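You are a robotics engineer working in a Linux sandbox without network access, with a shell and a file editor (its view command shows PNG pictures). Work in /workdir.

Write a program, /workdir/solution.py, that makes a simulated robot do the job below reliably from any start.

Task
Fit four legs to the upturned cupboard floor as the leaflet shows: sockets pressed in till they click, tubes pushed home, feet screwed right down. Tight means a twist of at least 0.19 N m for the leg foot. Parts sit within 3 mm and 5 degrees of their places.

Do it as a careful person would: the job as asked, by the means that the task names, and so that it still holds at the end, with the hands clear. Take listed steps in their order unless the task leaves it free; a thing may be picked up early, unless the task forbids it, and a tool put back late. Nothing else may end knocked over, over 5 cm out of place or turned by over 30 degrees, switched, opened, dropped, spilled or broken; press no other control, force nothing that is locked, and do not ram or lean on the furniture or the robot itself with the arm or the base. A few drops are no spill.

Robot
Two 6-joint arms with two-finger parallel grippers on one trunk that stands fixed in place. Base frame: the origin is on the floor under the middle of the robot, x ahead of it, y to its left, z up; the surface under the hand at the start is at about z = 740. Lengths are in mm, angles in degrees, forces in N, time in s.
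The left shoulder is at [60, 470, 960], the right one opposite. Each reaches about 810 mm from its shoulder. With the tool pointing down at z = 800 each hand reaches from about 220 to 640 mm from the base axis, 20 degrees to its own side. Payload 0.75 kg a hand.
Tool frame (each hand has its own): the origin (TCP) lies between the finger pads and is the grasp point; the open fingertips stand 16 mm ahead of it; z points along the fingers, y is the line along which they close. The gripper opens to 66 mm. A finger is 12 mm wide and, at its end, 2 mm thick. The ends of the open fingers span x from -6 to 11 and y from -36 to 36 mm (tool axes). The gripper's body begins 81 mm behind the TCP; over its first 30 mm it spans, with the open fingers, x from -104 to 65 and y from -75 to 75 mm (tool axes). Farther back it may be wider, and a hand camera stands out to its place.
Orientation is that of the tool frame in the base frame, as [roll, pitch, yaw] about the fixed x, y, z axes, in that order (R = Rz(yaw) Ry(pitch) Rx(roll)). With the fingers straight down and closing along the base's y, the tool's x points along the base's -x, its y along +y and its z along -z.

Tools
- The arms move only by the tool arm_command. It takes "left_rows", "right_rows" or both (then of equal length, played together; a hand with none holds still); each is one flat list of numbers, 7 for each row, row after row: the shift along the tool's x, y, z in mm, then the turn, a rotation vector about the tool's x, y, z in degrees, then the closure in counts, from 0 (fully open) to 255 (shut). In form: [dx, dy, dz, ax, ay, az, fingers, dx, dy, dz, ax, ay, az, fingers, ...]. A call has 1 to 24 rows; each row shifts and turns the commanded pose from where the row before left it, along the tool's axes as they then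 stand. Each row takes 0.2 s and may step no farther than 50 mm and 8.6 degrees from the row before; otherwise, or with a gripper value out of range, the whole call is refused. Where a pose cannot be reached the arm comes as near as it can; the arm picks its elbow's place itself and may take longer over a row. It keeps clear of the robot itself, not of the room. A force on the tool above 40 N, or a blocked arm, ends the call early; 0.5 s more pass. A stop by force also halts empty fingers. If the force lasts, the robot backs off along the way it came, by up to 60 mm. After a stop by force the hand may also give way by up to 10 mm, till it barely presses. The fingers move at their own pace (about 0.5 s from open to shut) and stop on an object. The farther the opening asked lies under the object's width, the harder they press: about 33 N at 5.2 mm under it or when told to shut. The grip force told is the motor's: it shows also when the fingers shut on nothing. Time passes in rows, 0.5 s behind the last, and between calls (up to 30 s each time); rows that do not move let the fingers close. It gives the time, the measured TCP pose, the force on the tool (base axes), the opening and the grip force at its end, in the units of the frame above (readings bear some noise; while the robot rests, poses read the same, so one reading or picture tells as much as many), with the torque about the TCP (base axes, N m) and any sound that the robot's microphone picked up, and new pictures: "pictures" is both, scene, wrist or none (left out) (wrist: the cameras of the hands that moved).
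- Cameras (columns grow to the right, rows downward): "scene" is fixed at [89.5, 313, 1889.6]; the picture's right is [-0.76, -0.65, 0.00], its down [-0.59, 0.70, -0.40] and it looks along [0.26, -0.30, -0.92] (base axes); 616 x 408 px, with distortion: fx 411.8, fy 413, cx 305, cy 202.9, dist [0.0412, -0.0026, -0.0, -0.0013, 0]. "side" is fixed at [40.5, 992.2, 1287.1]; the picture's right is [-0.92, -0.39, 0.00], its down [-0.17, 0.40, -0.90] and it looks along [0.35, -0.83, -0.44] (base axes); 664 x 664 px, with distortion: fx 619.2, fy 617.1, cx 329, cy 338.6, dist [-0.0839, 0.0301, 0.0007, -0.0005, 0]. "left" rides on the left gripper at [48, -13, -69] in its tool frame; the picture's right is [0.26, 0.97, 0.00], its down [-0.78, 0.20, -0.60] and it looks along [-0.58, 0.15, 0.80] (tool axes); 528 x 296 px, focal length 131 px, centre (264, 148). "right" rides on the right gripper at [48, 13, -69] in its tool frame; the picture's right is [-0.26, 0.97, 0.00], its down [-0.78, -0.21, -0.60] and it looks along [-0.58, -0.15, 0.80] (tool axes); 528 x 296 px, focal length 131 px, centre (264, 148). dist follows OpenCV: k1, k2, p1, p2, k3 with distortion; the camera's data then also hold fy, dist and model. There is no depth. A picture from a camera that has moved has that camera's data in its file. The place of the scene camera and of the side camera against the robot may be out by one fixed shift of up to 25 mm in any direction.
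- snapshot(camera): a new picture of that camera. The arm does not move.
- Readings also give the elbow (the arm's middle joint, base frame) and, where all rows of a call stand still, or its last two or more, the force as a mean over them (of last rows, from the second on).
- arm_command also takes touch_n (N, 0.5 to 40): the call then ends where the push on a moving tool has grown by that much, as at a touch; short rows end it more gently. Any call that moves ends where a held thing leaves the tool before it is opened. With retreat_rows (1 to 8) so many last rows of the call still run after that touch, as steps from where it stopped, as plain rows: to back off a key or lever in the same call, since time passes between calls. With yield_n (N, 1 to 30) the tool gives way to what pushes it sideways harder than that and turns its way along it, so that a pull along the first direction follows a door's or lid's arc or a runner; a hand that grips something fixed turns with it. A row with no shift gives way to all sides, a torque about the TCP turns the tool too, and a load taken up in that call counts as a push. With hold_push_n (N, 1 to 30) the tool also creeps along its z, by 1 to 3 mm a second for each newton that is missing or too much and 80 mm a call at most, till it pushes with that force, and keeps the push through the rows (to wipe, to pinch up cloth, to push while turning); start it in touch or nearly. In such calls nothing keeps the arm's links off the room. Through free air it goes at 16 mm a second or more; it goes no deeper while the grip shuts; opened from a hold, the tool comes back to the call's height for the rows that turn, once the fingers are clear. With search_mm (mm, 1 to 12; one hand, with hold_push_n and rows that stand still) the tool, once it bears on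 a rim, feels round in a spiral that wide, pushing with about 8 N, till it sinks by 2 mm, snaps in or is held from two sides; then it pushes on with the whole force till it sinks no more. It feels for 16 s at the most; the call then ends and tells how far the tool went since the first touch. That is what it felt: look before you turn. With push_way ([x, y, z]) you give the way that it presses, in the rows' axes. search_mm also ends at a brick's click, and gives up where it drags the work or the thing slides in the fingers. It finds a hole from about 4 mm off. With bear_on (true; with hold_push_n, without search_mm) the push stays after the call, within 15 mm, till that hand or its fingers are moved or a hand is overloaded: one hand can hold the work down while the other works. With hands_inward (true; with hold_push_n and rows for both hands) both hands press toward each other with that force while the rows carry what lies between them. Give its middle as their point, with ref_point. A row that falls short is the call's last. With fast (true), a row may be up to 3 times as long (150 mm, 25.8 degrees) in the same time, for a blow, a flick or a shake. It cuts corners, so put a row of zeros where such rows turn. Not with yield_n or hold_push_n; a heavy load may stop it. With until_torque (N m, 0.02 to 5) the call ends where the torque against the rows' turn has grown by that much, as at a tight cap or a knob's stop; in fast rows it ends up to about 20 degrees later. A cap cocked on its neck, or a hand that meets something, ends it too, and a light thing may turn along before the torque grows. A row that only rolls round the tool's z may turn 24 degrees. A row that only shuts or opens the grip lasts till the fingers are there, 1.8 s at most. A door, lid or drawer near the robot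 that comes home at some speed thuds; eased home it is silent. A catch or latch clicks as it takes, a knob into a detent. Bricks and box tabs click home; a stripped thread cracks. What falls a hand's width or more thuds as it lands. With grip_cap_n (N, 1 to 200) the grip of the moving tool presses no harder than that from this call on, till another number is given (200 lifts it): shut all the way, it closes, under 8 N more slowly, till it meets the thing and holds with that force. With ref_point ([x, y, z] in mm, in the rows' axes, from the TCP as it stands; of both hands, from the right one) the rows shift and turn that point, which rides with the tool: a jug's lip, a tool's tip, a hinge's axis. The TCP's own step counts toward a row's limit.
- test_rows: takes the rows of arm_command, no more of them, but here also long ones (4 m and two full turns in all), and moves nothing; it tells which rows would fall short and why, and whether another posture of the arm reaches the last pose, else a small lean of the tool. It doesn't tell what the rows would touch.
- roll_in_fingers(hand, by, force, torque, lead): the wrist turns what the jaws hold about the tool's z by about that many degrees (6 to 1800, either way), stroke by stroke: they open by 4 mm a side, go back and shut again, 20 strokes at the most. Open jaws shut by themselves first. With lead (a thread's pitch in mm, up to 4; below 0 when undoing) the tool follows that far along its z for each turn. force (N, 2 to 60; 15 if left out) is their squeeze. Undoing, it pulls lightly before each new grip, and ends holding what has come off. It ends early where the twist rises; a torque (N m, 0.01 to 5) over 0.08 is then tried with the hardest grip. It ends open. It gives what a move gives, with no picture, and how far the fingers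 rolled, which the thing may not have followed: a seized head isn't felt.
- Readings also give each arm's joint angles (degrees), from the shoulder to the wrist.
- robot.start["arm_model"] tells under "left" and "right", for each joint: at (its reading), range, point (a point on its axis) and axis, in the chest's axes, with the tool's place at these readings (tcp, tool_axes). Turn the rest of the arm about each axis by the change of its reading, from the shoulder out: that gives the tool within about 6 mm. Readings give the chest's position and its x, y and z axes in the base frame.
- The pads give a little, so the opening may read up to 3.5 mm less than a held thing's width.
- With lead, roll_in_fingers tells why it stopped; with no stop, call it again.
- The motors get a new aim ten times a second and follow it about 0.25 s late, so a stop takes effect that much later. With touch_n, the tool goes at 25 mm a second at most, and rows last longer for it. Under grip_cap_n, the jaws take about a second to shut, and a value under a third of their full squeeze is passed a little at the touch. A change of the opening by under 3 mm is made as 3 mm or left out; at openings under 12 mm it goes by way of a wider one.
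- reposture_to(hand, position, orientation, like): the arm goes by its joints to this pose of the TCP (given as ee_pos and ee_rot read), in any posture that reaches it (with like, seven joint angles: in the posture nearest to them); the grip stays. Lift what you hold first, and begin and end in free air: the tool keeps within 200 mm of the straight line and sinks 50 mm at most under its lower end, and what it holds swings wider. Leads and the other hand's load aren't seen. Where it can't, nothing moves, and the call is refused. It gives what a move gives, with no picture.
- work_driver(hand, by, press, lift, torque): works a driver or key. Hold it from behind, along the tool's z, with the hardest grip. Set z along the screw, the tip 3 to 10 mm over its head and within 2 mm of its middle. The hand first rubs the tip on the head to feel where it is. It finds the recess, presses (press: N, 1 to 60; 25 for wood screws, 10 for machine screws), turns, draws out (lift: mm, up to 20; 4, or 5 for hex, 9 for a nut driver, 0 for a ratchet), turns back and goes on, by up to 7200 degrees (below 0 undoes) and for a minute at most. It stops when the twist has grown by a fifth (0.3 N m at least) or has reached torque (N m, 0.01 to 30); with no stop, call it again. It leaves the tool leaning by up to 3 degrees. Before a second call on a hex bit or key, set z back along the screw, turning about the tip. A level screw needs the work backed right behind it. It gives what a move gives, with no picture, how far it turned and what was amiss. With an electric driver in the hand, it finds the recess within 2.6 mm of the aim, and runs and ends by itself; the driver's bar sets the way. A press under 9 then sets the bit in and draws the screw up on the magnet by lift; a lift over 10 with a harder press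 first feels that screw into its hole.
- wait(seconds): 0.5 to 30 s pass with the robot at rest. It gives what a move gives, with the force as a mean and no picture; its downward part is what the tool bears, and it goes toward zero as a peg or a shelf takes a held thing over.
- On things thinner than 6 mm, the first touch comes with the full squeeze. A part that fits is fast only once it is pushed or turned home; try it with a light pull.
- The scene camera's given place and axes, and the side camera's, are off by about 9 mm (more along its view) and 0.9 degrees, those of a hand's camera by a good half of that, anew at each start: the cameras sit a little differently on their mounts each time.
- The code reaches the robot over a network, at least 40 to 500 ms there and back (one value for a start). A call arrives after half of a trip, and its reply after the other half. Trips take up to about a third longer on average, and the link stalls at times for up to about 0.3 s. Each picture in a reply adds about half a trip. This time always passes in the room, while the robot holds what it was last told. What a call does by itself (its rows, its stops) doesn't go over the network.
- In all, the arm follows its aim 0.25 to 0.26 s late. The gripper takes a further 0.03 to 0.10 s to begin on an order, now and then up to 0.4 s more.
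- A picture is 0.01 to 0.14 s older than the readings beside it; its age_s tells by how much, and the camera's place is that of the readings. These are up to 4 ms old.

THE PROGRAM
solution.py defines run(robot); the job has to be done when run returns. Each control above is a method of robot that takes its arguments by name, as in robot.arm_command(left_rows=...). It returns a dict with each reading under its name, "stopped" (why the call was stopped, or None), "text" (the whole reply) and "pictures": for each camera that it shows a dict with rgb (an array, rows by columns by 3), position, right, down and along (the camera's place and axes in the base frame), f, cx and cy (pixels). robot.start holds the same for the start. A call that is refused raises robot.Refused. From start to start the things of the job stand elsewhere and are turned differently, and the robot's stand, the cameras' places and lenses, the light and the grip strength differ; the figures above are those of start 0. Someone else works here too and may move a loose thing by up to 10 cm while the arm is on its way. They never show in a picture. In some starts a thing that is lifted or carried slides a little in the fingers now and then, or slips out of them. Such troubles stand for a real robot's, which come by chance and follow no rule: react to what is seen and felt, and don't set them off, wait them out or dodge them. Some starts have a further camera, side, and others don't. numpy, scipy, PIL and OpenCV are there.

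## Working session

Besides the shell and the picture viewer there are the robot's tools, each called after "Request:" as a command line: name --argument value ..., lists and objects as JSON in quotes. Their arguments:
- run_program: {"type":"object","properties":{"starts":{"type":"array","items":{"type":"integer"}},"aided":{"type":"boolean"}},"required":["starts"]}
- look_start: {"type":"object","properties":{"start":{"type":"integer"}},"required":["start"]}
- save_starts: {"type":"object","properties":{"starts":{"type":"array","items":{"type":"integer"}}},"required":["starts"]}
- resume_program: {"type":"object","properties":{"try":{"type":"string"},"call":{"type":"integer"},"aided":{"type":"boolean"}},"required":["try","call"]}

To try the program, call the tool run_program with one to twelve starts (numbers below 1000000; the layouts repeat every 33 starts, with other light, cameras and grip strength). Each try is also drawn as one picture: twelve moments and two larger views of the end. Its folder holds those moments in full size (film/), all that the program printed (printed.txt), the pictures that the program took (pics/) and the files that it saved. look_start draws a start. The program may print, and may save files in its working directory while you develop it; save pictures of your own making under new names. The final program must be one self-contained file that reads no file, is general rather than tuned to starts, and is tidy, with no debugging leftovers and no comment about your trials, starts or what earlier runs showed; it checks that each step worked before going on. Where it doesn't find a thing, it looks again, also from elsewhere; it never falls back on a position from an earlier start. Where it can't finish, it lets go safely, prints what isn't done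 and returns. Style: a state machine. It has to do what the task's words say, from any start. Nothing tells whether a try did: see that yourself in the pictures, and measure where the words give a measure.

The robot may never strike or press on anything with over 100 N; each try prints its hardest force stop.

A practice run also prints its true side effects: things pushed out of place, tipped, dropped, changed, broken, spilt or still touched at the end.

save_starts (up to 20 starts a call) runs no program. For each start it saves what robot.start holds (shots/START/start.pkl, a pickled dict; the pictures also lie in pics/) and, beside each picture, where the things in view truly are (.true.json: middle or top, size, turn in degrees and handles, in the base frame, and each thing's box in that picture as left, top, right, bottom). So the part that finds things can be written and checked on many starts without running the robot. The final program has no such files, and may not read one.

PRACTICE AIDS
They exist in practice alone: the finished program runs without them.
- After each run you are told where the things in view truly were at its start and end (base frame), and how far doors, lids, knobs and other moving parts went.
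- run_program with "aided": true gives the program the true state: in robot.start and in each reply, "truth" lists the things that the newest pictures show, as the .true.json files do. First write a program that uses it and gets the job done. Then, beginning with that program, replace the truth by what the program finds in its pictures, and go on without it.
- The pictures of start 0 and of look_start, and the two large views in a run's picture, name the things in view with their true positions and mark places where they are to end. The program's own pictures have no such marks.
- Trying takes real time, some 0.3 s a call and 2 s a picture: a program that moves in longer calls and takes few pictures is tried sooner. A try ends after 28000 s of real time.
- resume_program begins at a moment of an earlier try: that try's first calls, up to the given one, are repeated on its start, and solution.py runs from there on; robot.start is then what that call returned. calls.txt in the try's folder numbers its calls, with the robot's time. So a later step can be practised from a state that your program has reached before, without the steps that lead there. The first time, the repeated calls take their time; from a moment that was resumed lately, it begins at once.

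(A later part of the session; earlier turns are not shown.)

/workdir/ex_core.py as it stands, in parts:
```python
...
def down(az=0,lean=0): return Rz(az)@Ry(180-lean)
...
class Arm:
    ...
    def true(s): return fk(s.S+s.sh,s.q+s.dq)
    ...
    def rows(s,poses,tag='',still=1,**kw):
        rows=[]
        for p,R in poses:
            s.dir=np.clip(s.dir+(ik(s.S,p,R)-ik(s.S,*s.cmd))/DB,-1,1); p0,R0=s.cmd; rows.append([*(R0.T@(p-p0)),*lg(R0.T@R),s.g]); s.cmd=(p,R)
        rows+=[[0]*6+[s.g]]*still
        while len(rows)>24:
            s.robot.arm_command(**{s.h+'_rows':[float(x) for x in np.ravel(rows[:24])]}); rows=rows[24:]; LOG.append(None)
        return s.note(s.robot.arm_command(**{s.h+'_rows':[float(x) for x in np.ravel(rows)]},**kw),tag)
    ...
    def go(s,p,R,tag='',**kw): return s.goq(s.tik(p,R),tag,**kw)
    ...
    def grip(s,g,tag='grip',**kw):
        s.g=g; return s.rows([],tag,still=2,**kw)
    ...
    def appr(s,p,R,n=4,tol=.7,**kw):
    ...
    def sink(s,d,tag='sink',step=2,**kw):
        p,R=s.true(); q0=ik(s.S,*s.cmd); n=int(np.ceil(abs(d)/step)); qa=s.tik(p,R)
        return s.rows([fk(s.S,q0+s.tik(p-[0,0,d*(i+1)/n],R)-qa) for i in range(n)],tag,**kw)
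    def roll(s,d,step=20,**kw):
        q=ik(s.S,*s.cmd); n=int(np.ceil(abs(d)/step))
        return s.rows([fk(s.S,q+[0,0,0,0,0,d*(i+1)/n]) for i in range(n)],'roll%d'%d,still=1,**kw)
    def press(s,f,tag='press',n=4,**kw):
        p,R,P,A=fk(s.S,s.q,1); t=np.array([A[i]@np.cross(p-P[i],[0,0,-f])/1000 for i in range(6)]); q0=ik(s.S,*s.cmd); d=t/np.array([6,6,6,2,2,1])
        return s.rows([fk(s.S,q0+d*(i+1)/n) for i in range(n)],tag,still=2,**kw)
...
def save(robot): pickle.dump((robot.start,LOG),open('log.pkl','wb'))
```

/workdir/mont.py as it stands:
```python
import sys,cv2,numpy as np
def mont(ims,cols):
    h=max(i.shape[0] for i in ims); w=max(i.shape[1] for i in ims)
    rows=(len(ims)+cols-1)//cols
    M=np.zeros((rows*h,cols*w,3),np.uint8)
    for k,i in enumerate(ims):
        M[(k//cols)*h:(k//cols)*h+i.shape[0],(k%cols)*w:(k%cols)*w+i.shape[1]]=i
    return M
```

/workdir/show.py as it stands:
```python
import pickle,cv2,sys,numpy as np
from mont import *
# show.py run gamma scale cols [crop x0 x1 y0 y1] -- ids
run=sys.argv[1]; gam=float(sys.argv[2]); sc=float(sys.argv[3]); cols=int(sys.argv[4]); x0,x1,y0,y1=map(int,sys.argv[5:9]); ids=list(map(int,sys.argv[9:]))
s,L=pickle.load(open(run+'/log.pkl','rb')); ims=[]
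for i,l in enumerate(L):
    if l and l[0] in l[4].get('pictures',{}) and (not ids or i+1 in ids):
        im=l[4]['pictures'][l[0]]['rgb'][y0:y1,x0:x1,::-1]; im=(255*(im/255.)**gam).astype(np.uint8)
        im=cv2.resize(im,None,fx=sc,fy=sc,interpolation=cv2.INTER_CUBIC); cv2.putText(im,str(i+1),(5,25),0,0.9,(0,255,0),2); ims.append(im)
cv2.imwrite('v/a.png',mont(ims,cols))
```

Request:
resume_program --try "008_start0" --call 110 --aided true

```text
start 0: the program ran to its end; ended at 246 s after 30 calls; force stops 1, the hardest at 40 N; side effects: leg tube1 is still touched; picture: runs/012_start0/film.png
truly, at the start (base frame, mm): leg tube middle [370.0, -288.0, 800.0], turned -32.0 degrees; leg tube middle [438.0, -185.0, 800.0], turned 93.0 degrees; leg tube middle [513.0, -230.0, 800.0], turned -90.0 degrees; leg tube middle [687.0, -216.0, 800.0], turned 116.0 degrees; leg socket middle [337.0, 345.0, 763.0], turned -90.0 degrees; leg foot middle [551.0, 469.0, 760.0], turned -7.0 degrees; leg socket middle [425.0, 345.0, 763.0], turned -90.0 degrees; leg foot middle [520.0, 565.0, 760.0], turned -49.0 degrees; leg socket middle [513.0, 345.0, 763.0], turned -90.0 degrees; leg foot middle [315.0, -378.0, 760.0], turned 99.0 degrees; leg socket middle [758.0, 349.0, 760.0], turned 98.0 degrees; leg foot middle [531.0, -339.0, 760.0], turned -80.0 degrees; cupboard floor panel middle [460.0, 59.0, 758.0], turned -90.0 degrees
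truly, at the end (base frame, mm): leg tube middle [359.0, 223.0, 832.0], turned -30.0 degrees; leg tube middle [438.0, -185.0, 800.0], turned 93.0 degrees; leg tube middle [513.0, -230.0, 800.0], turned -90.0 degrees; leg tube middle [687.0, -216.0, 800.0], turned 116.0 degrees; leg socket middle [360.0, 221.0, 765.0], turned -111.0 degrees; leg foot middle [551.0, 469.0, 760.0], turned -7.0 degrees; leg socket middle [425.0, 345.0, 763.0], turned -90.0 degrees; leg foot middle [520.0, 565.0, 760.0], turned -49.0 degrees; leg socket middle [513.0, 345.0, 763.0], turned -90.0 degrees; leg foot middle [315.0, -378.0, 760.0], turned 99.0 degrees; leg socket middle [758.0, 349.0, 760.0], turned 98.0 degrees; leg foot middle [531.0, -339.0, 760.0], turned -80.0 degrees; cupboard floor panel middle [450.0, 68.0, 758.0], turned -88.0 degrees
 the commanded pose is now the measured one 
      tube 360,220,823 y8 t2 762-884 | sock 361,221,765 y-111 t0 745-786 | pane 451,68,758 y-88 t0 740-776
16 l sink t219 P 360.0 225.6 915.1 z -1.0 0.7 F -0.1 -0.2 -5.1 M -0.02 -0.06 0.01 q6 0.3 e6 0.0 gap 0.0  
17 l grip t221 P 360.4 224.8 917.4 z -0.7 0.5 F 1.9 -0.8 -3.6 M 0.03 0.08 -0.08 q6 0.2 e6 0.1 gap 66.0  
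18 l pre t222 P 365.6 223.5 923.6 z 1.3 -0.4 F 3.5 -2.3 -1.9 M 0.05 0.06 0.11 q6 0.4 e6 0.5 gap 66.0  
19 l appr t224 P 363.2 220.3 915.1 z 1.7 -1.1 F 0.8 -0.6 3.1 M 0.09 0.04 -0.14 q6 0.3 e6 -0.2 gap 66.0  
20 l appr t226 P 361.1 223.4 904.6 z -0.1 0.2 F 1.4 -0.1 2.3 M 0.12 0.05 -0.07 q6 -0.0 e6 -0.1 gap 66.0  
21 l appr t229 P 359.6 223.0 905.9 z -0.0 -0.2 F 2.0 -0.5 3.6 M 0.05 0.06 -0.11 q6 0.1 e6 -0.1 gap 66.0  
22 l appr t231 P 361.7 222.2 904.2 z 0.1 0.2 F 1.1 -0.2 3.4 M 0.08 0.04 -0.09 q6 0.2 e6 -0.2 gap 66.0  
23 l sink t236 P 361.1 220.7 867.6 z 0.0 0.1 F 0.9 -1.0 3.2 M 0.07 0.05 -0.05 q6 -0.1 e6 0.1 gap 66.0  
24 l grip t237 P 360.8 220.6 867.0 z -0.1 0.0 F 0.2 -0.2 4.7 M 0.04 0.11 0.00 q6 -0.0 e6 -0.0 gap 32.2  
      tube 361,221,823 y9 t1 763-883 | sock 361,221,765 y-111 t0 745-786 | pane 451,68,758 y-88 t0 740-776
25 l roll40 t239 P 360.6 220.7 867.0 z -0.1 0.1 F -1.5 1.5 2.4 M -0.10 -0.13 0.15 q6 39.5 e6 0.5 gap 32.2  
      tube 361,221,823 y-31 t1 763-883 | sock 361,221,765 y-111 t0 745-786 | pane 451,68,758 y-88 t0 740-776
26 l sink t240 P 360.2 221.3 867.0 z -0.3 0.2 F -0.9 0.0 -1.7 M -0.22 -0.31 0.15 q6 39.6 e6 0.3 gap 32.2  
      tube 360,221,823 y-31 t1 763-883 | sock 361,221,765 y-111 t0 745-786 | pane 451,68,758 y-88 t0 740-776
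27 l sink t241 P 360.3 221.4 868.4 z -0.4 0.4 F -0.4 0.7 -4.2 M -0.26 -0.39 0.12 q6 39.6 e6 0.4 gap 32.2  
      tube 360,221,824 y-31 t1 764-885 | sock 361,221,765 y-111 t0 745-786 | pane 451,68,758 y-88 t0 740-776
28 l sink t243 P 359.9 222.6 869.4 z -0.8 0.8 F 2.4 -0.3 -6.3 M -0.23 -0.41 0.07 q6 39.6 e6 0.3 gap 32.2  
      tube 360,222,825 y-30 t1 765-886 | sock 361,221,765 y-111 t0 745-786 | pane 450,68,758 y-88 t0 740-776
29 l sink t244 P 359.6 223.2 871.5 z -0.8 0.9 F 4.6 -2.7 -5.4 M -0.21 -0.35 0.08 q6 39.6 e6 0.4 gap 32.2  
      tube 360,222,828 y-30 t1 767-888 | sock 361,221,765 y-111 t0 745-786 | pane 450,68,758 y-88 t0 740-776
30 l sink t246 P 359.4 223.8 875.6 z -0.9 1.0 F 2.6 -1.5 -6.2 M -0.21 -0.40 0.07 q6 39.6 e6 0.4 gap 32.2  
      tube 359,223,832 y-30 t1 771-892 | sock 360,221,765 y-111 t0 745-786 | pane 450,68,758 y-88 t0 740-776
```

```bash
cd /workdir && cat runs/012_start0/printed.txt | cut -c1-220 | head -32
```

```text
1 l sink t191 P 358.1 223.7 904.3 z -0.5 0.8 F 1.0 -0.1 -5.4 M -0.10 0.00 -0.05 q6 -0.2 e6 0.4 gap 66.0  
2 l grip t192 P 358.3 222.7 905.8 z -0.6 0.6 F -0.8 1.2 -4.3 M -0.11 -0.01 -0.06 q6 -0.2 e6 0.4 gap 0.0  
3 l pre t193 P 366.3 224.8 923.6 z 1.1 -0.7 F -0.3 0.6 -5.5 M -0.06 -0.05 0.09 q6 1.0 e6 0.3 gap 0.0  
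4 l appr t195 P 365.7 221.0 918.6 z 1.7 -1.1 F 1.1 0.3 2.9 M 0.09 0.05 -0.08 q6 0.6 e6 -0.1 gap 0.0  
5 l appr t198 P 359.5 222.4 908.9 z -0.1 0.1 F 1.1 -0.2 2.8 M 0.03 0.09 -0.12 q6 -0.0 e6 0.0 gap 0.0  
6 l appr t200 P 360.5 223.3 908.9 z 0.2 -0.3 F 1.6 -0.2 4.1 M 0.06 0.05 -0.13 q6 0.3 e6 -0.2 gap 0.0  
7 l look t201 P 360.3 223.3 908.7 z 0.1 -0.2 F 1.6 0.1 3.2 M 0.09 0.03 -0.15 q6 0.3 e6 -0.2 gap 0.0  
      tube 361,221,823 y8 t0 763-883 | sock 361,221,765 y-111 t0 745-786 | pane 451,68,758 y-88 t0 740-776
8 l sink t203 P 360.7 222.9 898.3 z 0.1 -0.2 F 0.5 -0.8 6.9 M 0.11 0.11 -0.04 q6 0.3 e6 -0.2 gap 0.0  
9 l look t204 P 360.7 222.9 898.2 z 0.1 -0.2 F 1.1 -0.4 6.9 M 0.10 0.12 -0.06 q6 0.3 e6 -0.2 gap 0.0  
      tube 361,221,823 y8 t0 763-883 | sock 361,221,765 y-111 t0 745-786 | pane 451,68,758 y-88 t0 740-776
10 l press t206 P 360.7 223.0 898.2 z 0.1 -0.2 F -0.4 1.5 11.6 M 0.08 0.10 -0.10 q6 0.3 e6 -0.2 gap 0.0  
      tube 361,221,823 y8 t0 763-883 | sock 361,221,765 y-111 t0 745-786 | pane 451,68,758 y-88 t0 740-776
11 l press t208 P 360.5 223.0 898.1 z 0.0 -0.2 F 0.7 0.6 16.9 M 0.11 -0.02 -0.05 q6 0.3 e6 -0.2 gap 0.0  
      tube 361,221,823 y8 t0 763-883 | sock 361,221,765 y-111 t0 745-786 | pane 451,68,758 y-88 t0 740-776
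12 l press t210 P 360.5 223.0 898.1 z 0.1 -0.1 F -0.8 1.8 21.4 M -0.03 -0.08 -0.04 q6 0.2 e6 -0.1 gap 0.0  
      tube 361,221,823 y8 t0 763-883 | sock 361,221,765 y-111 t0 745-786 | pane 451,68,758 y-88 t0 740-776
13 l press t212 P 360.5 223.0 898.0 z 0.0 -0.2 F -2.1 2.6 28.2 M 0.04 -0.18 -0.09 q6 0.3 e6 -0.2 gap 0.0  
      tube 361,221,823 y8 t0 763-883 | sock 361,221,765 y-111 t0 745-786 | pane 451,68,758 y-88 t0 740-776
14 l press t214 P 360.6 223.0 897.9 z 0.0 -0.2 F -2.2 2.1 35.0 M 0.00 -0.11 -0.03 q6 0.3 e6 -0.2 gap 0.0  
      tube 361,221,823 y8 t0 763-883 | sock 361,221,765 y-111 t0 745-786 | pane 451,68,758 y-88 t0 740-776
15 l press t216 P 361.6 224.5 898.9 z 0.0 -0.0 F -0.5 1.0 40.0 M 0.01 -0.09 0.09 q6 0.3 e6 -0.2 gap 0.2 stopped in row 6 (left hand): the force on the tool passed its limit at 40 N (the readings are from after the stop);
      tube 360,220,823 y8 t2 762-884 | sock 361,221,765 y-111 t0 745-786 | pane 451,68,758 y-88 t0 740-776
16 l sink t219 P 360.0 225.6 915.1 z -1.0 0.7 F -0.1 -0.2 -5.1 M -0.02 -0.06 0.01 q6 0.3 e6 0.0 gap 0.0  
17 l grip t221 P 360.4 224.8 917.4 z -0.7 0.5 F 1.9 -0.8 -3.6 M 0.03 0.08 -0.08 q6 0.2 e6 0.1 gap 66.0  
18 l pre t222 P 365.6 223.5 923.6 z 1.3 -0.4 F 3.5 -2.3 -1.9 M 0.05 0.06 0.11 q6 0.4 e6 0.5 gap 66.0  
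19 l appr t224 P 363.2 220.3 915.1 z 1.7 -1.1 F 0.8 -0.6 3.1 M 0.09 0.04 -0.14 q6 0.3 e6 -0.2 gap 66.0  
20 l appr t226 P 361.1 223.4 904.6 z -0.1 0.2 F 1.4 -0.1 2.3 M 0.12 0.05 -0.07 q6 -0.0 e6 -0.1 gap 66.0  
21 l appr t229 P 359.6 223.0 905.9 z -0.0 -0.2 F 2.0 -0.5 3.6 M 0.05 0.06 -0.11 q6 0.1 e6 -0.1 gap 66.0  
22 l appr t231 P 361.7 222.2 904.2 z 0.1 0.2 F 1.1 -0.2 3.4 M 0.08 0.04 -0.09 q6 0.2 e6 -0.2 gap 66.0  
23 l sink t236 P 361.1 220.7 867.6 z 0.0 0.1 F 0.9 -1.0 3.2 M 0.07 0.05 -0.05 q6 -0.1 e6 0.1 gap 66.0  
24 l grip t237 P 360.8 220.6 867.0 z -0.1 0.0 F 0.2 -0.2 4.7 M 0.04 0.11 0.00 q6 -0.0 e6 -0.0 gap 32.2  
```

```bash
cd /workdir && python3 show.py runs/003_start0 0.45 3 2 130 400 0 200 47 50 71 74; ls runs/012_start0/film runs/012_start0/pics | head -40
```

```text
runs/012_start0/film:
00_146s.png
01_154s.png
02_163s.png
03_172s.png
04_181s.png
05_191s.png
06_191s.png
07_201s.png
08_212s.png
09_224s.png
10_236s.png
11_246s.png

runs/012_start0/pics:
151_left.json
151_left.png
154_left.json
154_left.png
155_left.json
155_left.png
156_left.json
156_left.png
157_left.json
157_left.png
158_left.json
158_left.png
160_left.json
160_left.png
161_left.json
161_left.png
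172_left.json
172_left.png
173_left.json
173_left.png
174_left.json
174_left.png
175_left.json
175_left.png
176_left.json
```

View /workdir/v/a.png

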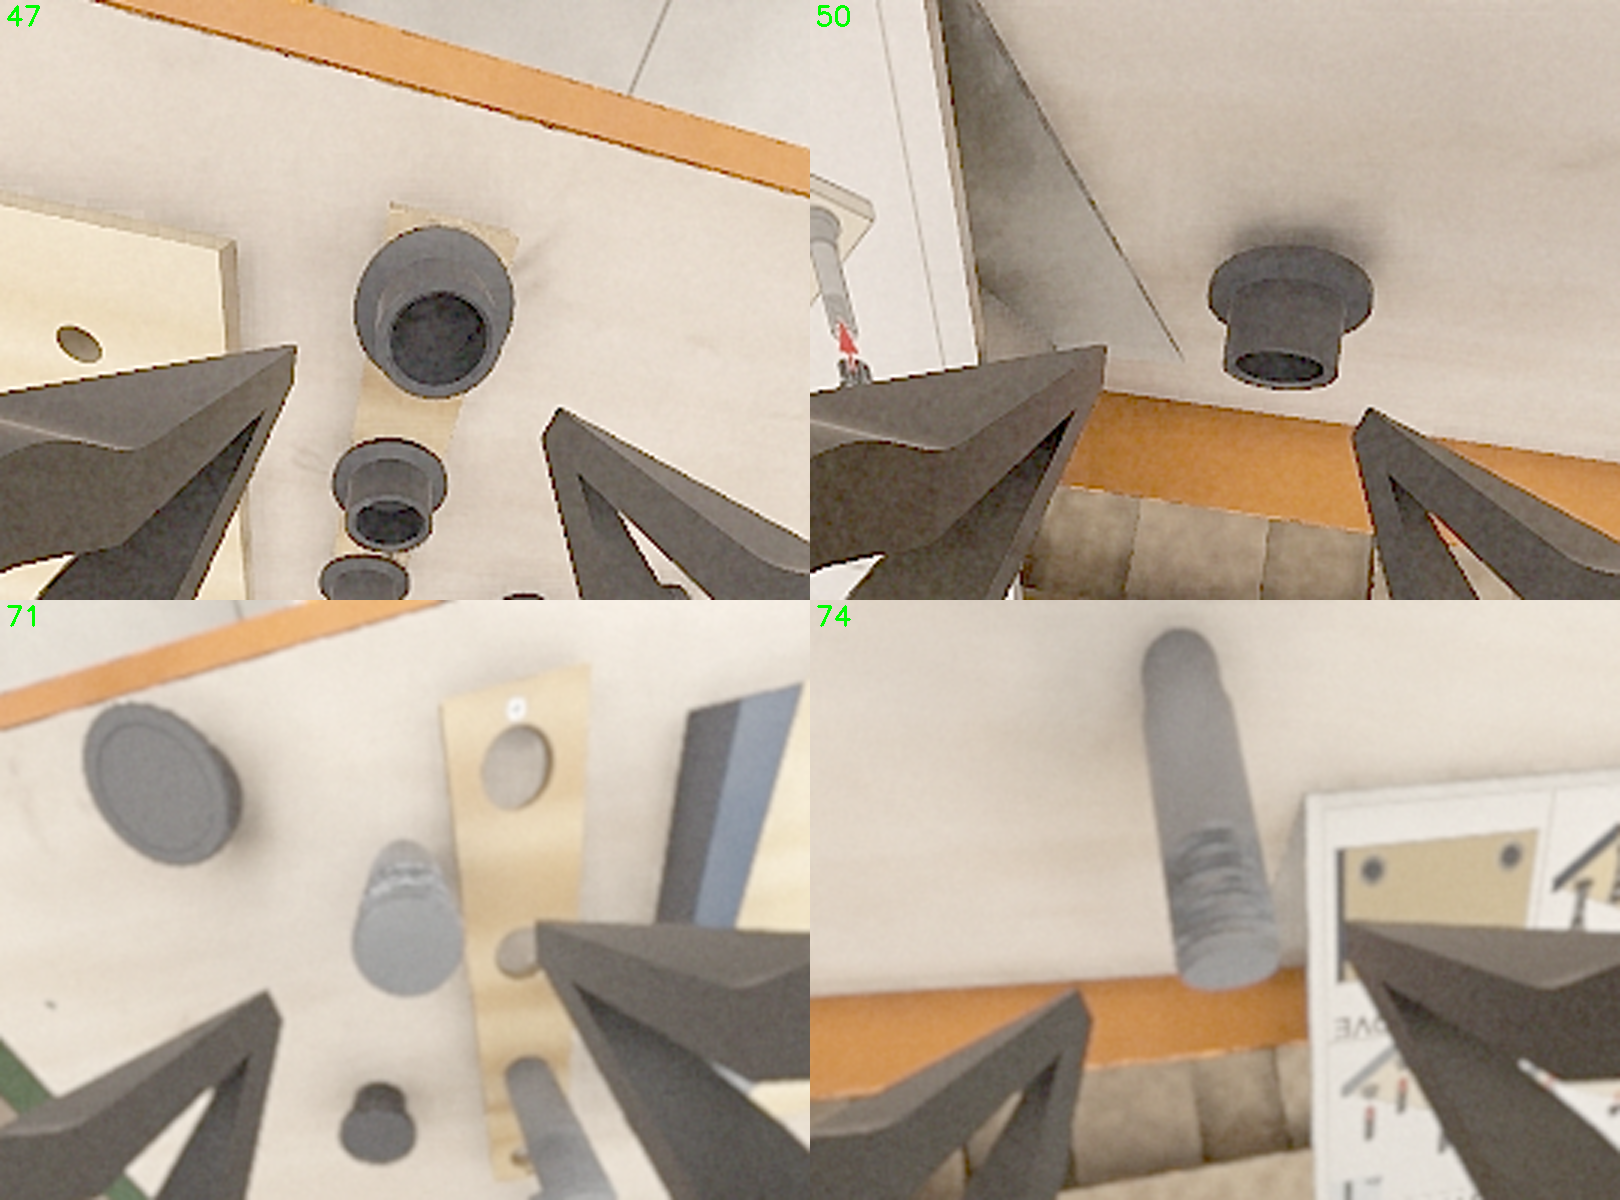

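View /workdir/runs/011_start0/film.png

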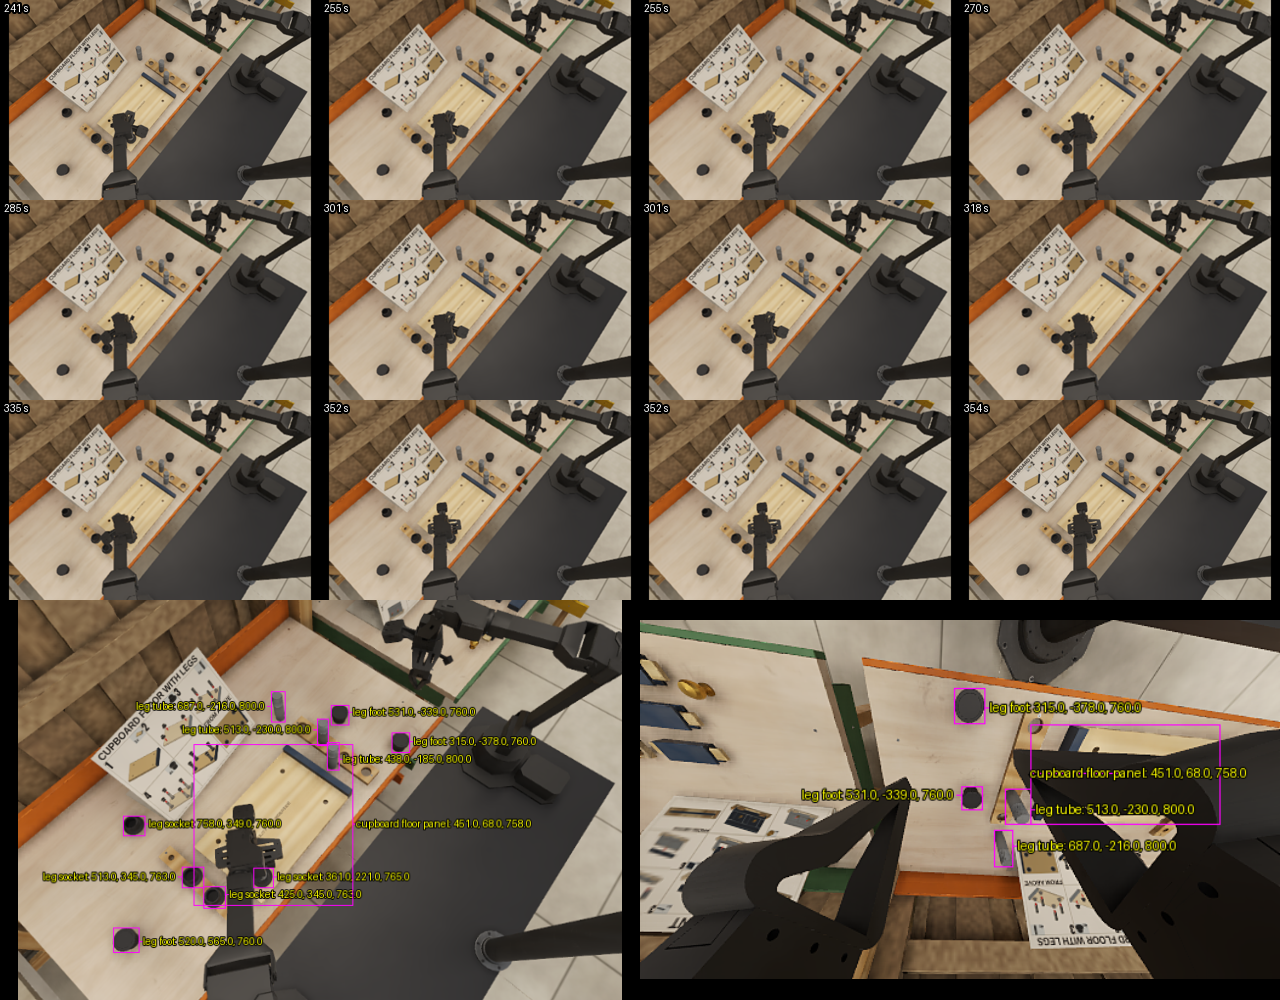

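```bash
cd /workdir && cat runs/006_start0/printed.txt | cut -c1-200 | head -50; cat runs/006_start0/calls.txt | sed -n '38,60p' | cut -c1-60; head -3 runs/007_start0/calls.txt; head -12 runs/007_start0/printed.txt | cut -c1-200
```

```text
1 l grip t70 P [ 372.90  218.00  824.20] z [-1.14  0.78] F [ 1.24 -1.20 -4.26] M [ 0.00  0.07  0.04] gap 0.0  
2 l fine t72 P [ 380.10  212.90  817.20] z [ 0.96 -0.58] F [ 1.10  0.20  2.20] M [ 0.04  0.12 -0.05] gap 0.0  
3 l fine t73 P [ 376.70  214.10  808.30] z [-0.09 -0.12] F [ 0.50 -0.10  2.20] M [-0.01 -0.08  0.01] gap 0.0  
4 l down t75 P [ 377.60  212.90  786.00] z [-0.13 -0.18] F [ 0.90 -0.70  4.10] M [ 0.11  0.05  0.04] gap 0.0  
5 l down t77 P [ 376.90  213.20  780.40] z [-0.29 -0.06] F [-3.40  3.40 10.80] M [ 0.21  0.21  0.06] gap 0.0  
6 l press t79 P [ 376.70  213.40  780.10] z [-0.29 -0.06] F [-3.01  3.11 14.56] M [-0.03  0.03  0.06] gap 0.0  
7 l press t80 P [ 376.70  213.50  779.90] z [-0.29 -0.06] F [-3.98  3.61 18.44] M [ 0.00  0.00  0.07] gap 0.0  
8 l press t82 P [ 376.70  213.50  778.60] z [-0.08 -0.12] F [  0.23   0.77  19.62] M [ 0.16  0.20  0.05] gap 0.0  ['heard: snap']
9 l press t84 P [ 376.70  213.50  778.50] z [-0.17  0.09] F [-3.79  4.54 21.27] M [ 0.02 -0.12 -0.15] gap 0.0  
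10 l press t86 P [ 376.80  213.50  778.30] z [-0.17  0.09] F [-0.99  2.72 24.88] M [-0.01 -0.15 -0.12] gap 0.0  
11 l press t88 P [ 376.80  213.50  778.40] z [-0.10  0.02] F [-0.49  1.54 28.52] M [ 0.01 -0.04  0.06] gap 0.0  
12 l press t90 P [ 376.80  213.50  778.40] z [-0.10  0.02] F [-2.00  2.65 31.55] M [-0.05 -0.12 -0.08] gap 0.0  
13 l press t92 P [ 376.80  213.50  778.30] z [-0.10  0.02] F [-1.69  2.57 34.84] M [ 0.02 -0.12  0.06] gap 0.0  
14 l look t93 P [ 376.90  213.50  778.30] z [-0.10  0.02] F [-1.84  2.49 35.41] M [ 0.02 -0.18 -0.01] gap 0.0  
      leg socket [375.0, 215.0, 765.0] -113.0 0 [745.0, 786.0]
      cupboard floor panel [460.0, 59.0, 758.0] -90.0 0 [740.0, 776.0]
15 l up t95 P [ 353.40  229.30  822.10] z [-4.55  3.57] F [ 2.80 -2.20 -4.00] M [-0.09 -0.08 -0.03] gap 0.0  
16 l grip t96 P [ 353.90  229.00  823.40] z [-4.35  3.48] F [ 3.12 -2.21 -4.33] M [ 0.01  0.04  0.01] gap 65.8  
      leg socket [361.0, 221.0, 766.0] -111.0 0 [745.0, 786.0]
      cupboard floor panel [451.0, 68.0, 758.0] -88.0 0 [740.0, 776.0]
17 l  t99 P [  331.40   397.30  1003.30] z [ 1.03 -0.92] F [ 6.20 -3.00  2.10] M [ 0.04 -0.10  0.12] gap 65.8  
18 r  t101 P [ 366.10 -290.80  950.20] z [-0.14 -0.47] F [-5.50 -4.70 -1.70] M [-0.01  0.09  0.07] gap 66.0  
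19 r  t102 P [ 371.50 -287.30  884.50] z [ 0.60  0.09] F [ 2.10  0.70  2.90] M [-0.03  0.12 -0.05] gap 66.0  
20 r fine t103 P [ 370.40 -287.90  874.70] z [ 0.03  0.10] F [ 0.50  1.90  2.70] M [-0.06  0.02 -0.06] gap 66.0  
21 r fine t105 P [ 370.30 -288.20  844.10] z [ 0.12  0.18] F [ 1.30  0.70  2.90] M [-0.04  0.07 -0.09] gap 66.0  
22 r fine t106 P [ 368.60 -289.20  844.40] z [-0.55 -0.28] F [-5.60 -4.40  0.40] M [ 0.05 -0.08 -0.01] gap 66.0  
23 r fine t107 P [ 371.30 -286.80  845.10] z [ 0.21  0.23] F [-0.40 -1.70 -2.70] M [-0.02  0.07 -0.02] gap 66.0  
24 r fine t108 P [ 371.50 -286.60  845.30] z [ 0.20  0.23] F [-0.85 -0.78 -3.46] M [-0.04  0.08 -0.04] gap 66.0  
      leg tube [370.0, -288.0, 800.0] -32.0 0 [740.0, 860.0]
      cupboard floor panel [451.0, 68.0, 758.0] -88.0 0 [740.0, 776.0]
25 r grip t109 P [ 371.80 -285.90  845.50] z [ 0.29  0.29] F [-0.33 -0.64 -1.16] M [ 0.01  0.10  0.02] gap 32.2  
      leg tube [370.0, -287.0, 800.0] -32.0 1 [740.0, 861.0]
      cupboard floor panel [451.0, 68.0, 758.0] -88.0 0 [740.0, 776.0]
26 r lift t112 P [ 371.30 -284.50  983.30] z [-0.27  0.47] F [ 0.60 -1.30 -5.70] M [ 0.09 -0.04  0.01] gap 32.2  
      leg tube [369.0, -285.0, 935.0] -31.0 1 [874.0, 995.0]
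      cupboard floor panel [451.0, 68.0, 758.0] -88.0 0 [740.0, 776.0]
27 r  t115 P [369.40  -1.00 977.70] z [ 0.09 -0.93] F [ -8.60 -13.20  -3.60] M [ 0.06 -0.03 -0.04] gap 32.2  
28 r  t116 P [370.30  -0.90 875.50] z [-0.31 -1.87] F [10.30 15.60 -0.60] M [-0.05  0.12  0.08] gap 32.2  
29 r fine t117 P [369.80  -0.60 872.60] z [ 0.07  0.24] F [10.10 15.40 -1.00] M [-0.11 -0.02  0.03] gap 32.2  
30 r fine t118 P [ 370.10    0.20  879.30] z [-0.08  0.22] F [ -7.80 -12.70  -1.90] M [ 0.03  0.05  0.01] gap 32.2  
31 r fine t119 P [371.10  -0.10 871.30] z [ 0.33  0.41] F [ 1.80  2.60  2.60] M [-0.01  0.04  0.02] gap 32.2  
32 r fine t120 P [369.90  -1.50 871.90] z [ 0.04 -0.12] F [ -8.60 -13.30  -0.80] M [ 0.10 -0.02  0.06] gap 32.2  
33 r fine t121 P [370.00  -1.30 872.00] z [ 0.04 -0.12] F [ -7.74 -13.58  -1.35] M [ 0.10  0.02  0.07] gap 32.2  
      leg tube [369.0, -3.0, 824.0] -7.0 0 [764.0, 884.0]
      cupboard floor panel [451.0, 68.0, 758.0] -88.0 0 [740.0, 776.0]
34 r touch t124 P [370.50  -0.30 866.30] z [ 0.04 -0.13] F [ -7.10 -10.20  -1.00] M [ 0.03 -0.13 -0.03] gap 32.2 stopped in row 8 (right hand): the force on the tool changed by as much as was asked; t
      leg tube [369.0, -3.0, 818.0] -7.0 0 [758.0, 878.0]
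      cupboard floor panel [451.0, 68.0, 758.0] -88.0 0 [740.0, 776.0]
35 r grip t125 P [370.30  -0.50 866.50] z [-0.02 -0.20] F [-2.92 -4.75 -0.52] M [ 0.07 -0.01 -0.01] gap 66.0  
36 r up t127 P [ 371.50    1.10  970.20] z [-0.03 -0.07] F [ -9.70 -13.90  -4.50] M [ 0.10 -0.03 -0.07] gap 66.0  
38 66.0 s arm_command
39 67.5 s arm_command
40 69.0 s arm_command
41 70.5 s arm_command
42 71.8 s arm_command
43 72.9 s arm_command
44 75.0 s arm_command
45 76.7 s arm_command
46 78.6 s arm_command
47 80.5 s arm_command
48 82.4 s arm_command
49 84.2 s arm_command
50 86.1 s arm_command
51 88.0 s arm_command
52 89.9 s arm_command
53 91.8 s arm_command
54 92.7 s arm_command
55 94.9 s arm_command
56 96.3 s arm_command
57 98.9 s arm_command
58 100.8 s arm_command
59 102.3 s arm_command
60 103.4 s arm_command
1 2.2 s arm_command
2 5.3 s arm_command
3 6.8 s arm_command
1 l  t137 P [ 373.40    8.10  903.20] z [ 0.32  0.97] F [ 7.20 -9.90 -2.30] M [-0.10  0.03 -0.07] gap 65.8  
2 l fine t139 P [372.90  -3.80 903.40] z [ 0.44 -0.53] F [-9.30 14.20 -1.20] M [-0.03 -0.07  0.09] gap 65.8  
3 l fine t140 P [370.40  -1.00 889.10] z [-0.03  0.13] F [ 5.50 -7.50  1.10] M [ 0.06  0.12  0.02] gap 65.8  
4 l fine t141 P [372.00  -4.20 871.60] z [ 0.31 -0.37] F [ 1.20 -2.00  3.10] M [ 0.09  0.09  0.07] gap 65.8  
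5 l fine t142 P [370.60  -2.80 863.00] z [-0.10  0.20] F [-3.20  6.50  1.70] M [-0.11 -0.01  0.07] gap 65.8  
6 l grip t144 P [370.70  -2.70 862.90] z [-0.10  0.20] F [ 1.36 -1.86  3.43] M [ 0.21 -0.15  0.07] gap 32.3  
      leg tube [371.0, -5.0, 818.0] -8.0 1 [758.0, 878.0]
      cupboard floor panel [451.0, 68.0, 758.0] -88.0 0 [740.0, 776.0]
7 l lift t146 P [ 367.10    1.80  903.70] z [-1.43  1.96] F [ 0.50 -0.20 -5.80] M [-0.05 -0.09 -0.03] gap 32.2  
8 l  t148 P [ 365.00  222.30  929.10] z [ 0.15 -1.09] F [ 6.60 -6.90 -0.50] M [ 0.09  0.05  0.08] gap 32.2  
9 l fine t150 P [ 361.70  219.10  907.50] z [ 0.32 -0.14] F [ 0.50  0.20  2.90] M [ 0.03  0.08 -0.09] gap 32.2  
10 l fine t151 P [ 362.30  219.60  904.70] z [ 0.20  0.20] F [-4.80  2.20  0.30] M [ 0.02  0.14  0.14] gap 32.2  
```

```bash
cd /workdir && cat ex_core.py > solution.py; cat >> solution.py <<'E'
def run(robot):
    try: main(robot)
    finally: save(robot)
def main(robot):
    a=Arm(robot,'left'); b=Arm(robot,'right'); W=dict(pictures='wrist'); a.g=255
    s,L=pickle.load(open('/workdir/runs/006_start0/log.pkl','rb'))
    a.cmd=(L[13][2],L[13][3]); R=a.true()[1]; R=down(np.degrees(np.arctan2(-R[1,0],-R[0,0])))
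    a.rows([(l[2],l[3]) for l in L[12:2:-1]],'unwind',**W)
    a.sink(-50,**W); a.grip(0); a.appr([376.6,213.7,812],R); a.sink(28); a.grip(255,**W)
    a.roll(8,**W); a.roll(-8,**W)
    for i in range(3): a.sink(-3.5,**W)
    a.sink(10); a.grip(0); a.sink(-60,**W)
    a.go([330,400,1000],down(-15))
    Rb=down(30); b.go([370,-288,950],Rb); b.appr([370.5,-288,885],Rb); b.sink(40); b.grip(255,**W); b.sink(-130,step=10)
    Rb=down(56); b.go([370,0,975],Rb); b.appr([370,0,885],Rb); b.sink(22,touch_n=6,**W); b.grip(0); b.sink(-100,step=10,**W)
    T=b.r['truth']; T=T if isinstance(T,list) else T['things']
    c=min((t['centre'] for t in T if 'tube' in t['name']),key=lambda c:abs(c[1]))
    b.go([330,-400,1000],down(15))
    R=down(-56); a.go([c[0],c[1],950],R); a.appr([c[0],c[1]+1,900],R); a.sink(37); a.grip(255,**W); a.sink(-60,step=10)
    R=down(-40); a.go([375,215,930],R); a.appr([374.5,217,898],R,**W)
    a.sink(15,**W); a.sink(15,**W)
    for i in range(4): a.press(9,**W)
    a.press(-36); a.roll(20,**W)
    for i in range(4): a.sink(-3.5,**W)
E
```

```text
(no output)
```

Request:
resume_program --try "006_start0" --call 54 --aided true

```text
start 0: the program ran to its end; ended at 236 s after 65 calls; force stops 1, the hardest at 40 N; side effects: leg tube1 is still touched; picture: runs/013_start0/film.png
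truly, at the start (base frame, mm): leg tube middle [370.0, -288.0, 800.0], turned -32.0 degrees; leg tube middle [438.0, -185.0, 800.0], turned 93.0 degrees; leg tube middle [513.0, -230.0, 800.0], turned -90.0 degrees; leg tube middle [687.0, -216.0, 800.0], turned 116.0 degrees; leg socket middle [337.0, 345.0, 763.0], turned -90.0 degrees; leg foot middle [551.0, 469.0, 760.0], turned -7.0 degrees; leg socket middle [425.0, 345.0, 763.0], turned -90.0 degrees; leg foot middle [520.0, 565.0, 760.0], turned -49.0 degrees; leg socket middle [513.0, 345.0, 763.0], turned -90.0 degrees; leg foot middle [315.0, -378.0, 760.0], turned 99.0 degrees; leg socket middle [758.0, 349.0, 760.0], turned 98.0 degrees; leg foot middle [531.0, -339.0, 760.0], turned -80.0 degrees; cupboard floor panel middle [460.0, 59.0, 758.0], turned -90.0 degrees
truly, at the end (base frame, mm): leg tube middle [389.0, 207.0, 872.0], turned -6.0 degrees; leg tube middle [438.0, -185.0, 800.0], turned 93.0 degrees; leg tube middle [513.0, -230.0, 800.0], turned -90.0 degrees; leg tube middle [687.0, -216.0, 800.0], turned 116.0 degrees; leg socket middle [371.0, 217.0, 766.0], turned -113.0 degrees; leg foot middle [551.0, 469.0, 760.0], turned -7.0 degrees; leg socket middle [425.0, 345.0, 763.0], turned -90.0 degrees; leg foot middle [520.0, 565.0, 760.0], turned -49.0 degrees; leg socket middle [513.0, 345.0, 763.0], turned -90.0 degrees; leg foot middle [315.0, -378.0, 760.0], turned 99.0 degrees; leg socket middle [758.0, 349.0, 760.0], turned 98.0 degrees; leg foot middle [531.0, -339.0, 760.0], turned -80.0 degrees; cupboard floor panel middle [457.0, 62.0, 758.0], turned -90.0 degrees; leaflet middle [800.0, 78.0, 873.0], turned -82.0 degrees
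786-906 | sock 371,217,766 y-113 t0 745-786 | pane 457,62,758 y-90 t0 740-776
55 l sink t220 P 381.6 211.8 889.6 z 2.1 -2.0 F -2.1 2.5 28.7 M 0.20 0.22 -0.12 q6 1.3 e6 -0.7 gap 31.9  
      tube 380,212,847 y14 t5 785-909 | sock 371,217,766 y-113 t1 745-786 | pane 457,62,758 y-90 t0 740-776
56 l press t222 P 382.5 210.7 889.2 z 2.5 -2.2 F -3.6 3.0 32.3 M -0.02 -0.22 -0.06 q6 1.2 e6 -0.6 gap 31.9  
      tube 381,211,847 y14 t6 785-909 | sock 371,217,766 y-113 t1 745-786 | pane 457,62,758 y-90 t0 740-776
57 l press t224 P 382.7 210.5 889.0 z 2.5 -2.3 F -1.3 1.1 38.3 M 0.04 -0.07 -0.05 q6 1.2 e6 -0.6 gap 31.9  
      tube 381,211,847 y14 t6 785-909 | sock 371,217,766 y-113 t1 745-787 | pane 457,62,758 y-90 t0 740-776
58 l press t226 P 382.3 210.8 889.1 z 2.4 -2.1 F -2.6 1.2 -0.7 M -0.07 -0.08 -0.01 q6 1.2 e6 -0.6 gap 31.9 stopped in row 4 (left hand): the force on the tool passed its limit at 40 N (the readings are from after the stop); the commanded pose is now the measured one 
      tube 381,211,847 y14 t6 785-909 | sock 371,217,766 y-113 t0 745-786 | pane 457,62,758 y-90 t0 740-776
59 l press t228 P 383.1 210.5 889.3 z 2.6 -2.3 F -1.3 0.2 6.3 M -0.11 -0.17 0.04 q6 1.2 e6 -0.1 gap 31.9  
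      tube 382,210,847 y14 t6 785-909 | sock 371,217,766 y-113 t0 745-786 | pane 457,62,758 y-90 t0 740-776
60 l press t230 P 387.6 207.0 900.3 z 4.0 -3.5 F 1.0 -0.9 -5.0 M 0.12 0.06 0.01 q6 1.3 e6 -0.1 gap 31.9  
61 l roll20 t231 P 387.9 206.7 900.6 z 4.0 -3.5 F 0.0 -0.4 -3.6 M -0.04 0.02 0.08 q6 21.1 e6 0.1 gap 31.9  
      tube 389,207,858 y-6 t5 797-920 | sock 371,217,766 y-113 t0 745-786 | pane 457,62,758 y-90 t0 740-776
62 l sink t232 P 387.2 207.4 902.2 z 3.8 -3.4 F -0.2 -0.4 -5.6 M -0.10 -0.02 0.11 q6 21.1 e6 0.0 gap 31.9  
      tube 388,207,860 y-6 t5 799-922 | sock 371,217,766 y-113 t0 745-786 | pane 457,62,758 y-90 t0 740-776
63 l sink t233 P 386.8 207.7 905.7 z 3.9 -3.4 F -0.4 0.4 -5.6 M -0.08 -0.03 0.07 q6 21.2 e6 0.0 gap 31.9  
      tube 388,208,863 y-6 t5 802-925 | sock 371,217,766 y-113 t0 745-786 | pane 457,62,758 y-90 t0 740-776
64 l sink t235 P 387.4 207.2 909.9 z 3.9 -3.4 F 0.8 -0.9 -5.1 M -0.12 -0.04 0.06 q6 21.1 e6 0.1 gap 31.9  
      tube 388,207,868 y-6 t5 806-929 | sock 371,217,766 y-113 t0 745-786 | pane 457,62,758 y-90 t0 740-776
65 l sink t236 P 387.8 206.8 913.8 z 3.9 -3.4 F -1.3 -0.6 -4.6 M -0.05 -0.03 0.07 q6 21.2 e6 0.0 gap 31.9  
      tube 389,207,872 y-6 t5 810-933 | sock 371,217,766 y-113 t0 745-786 | pane 457,62,758 y-90 t0 740-776
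```

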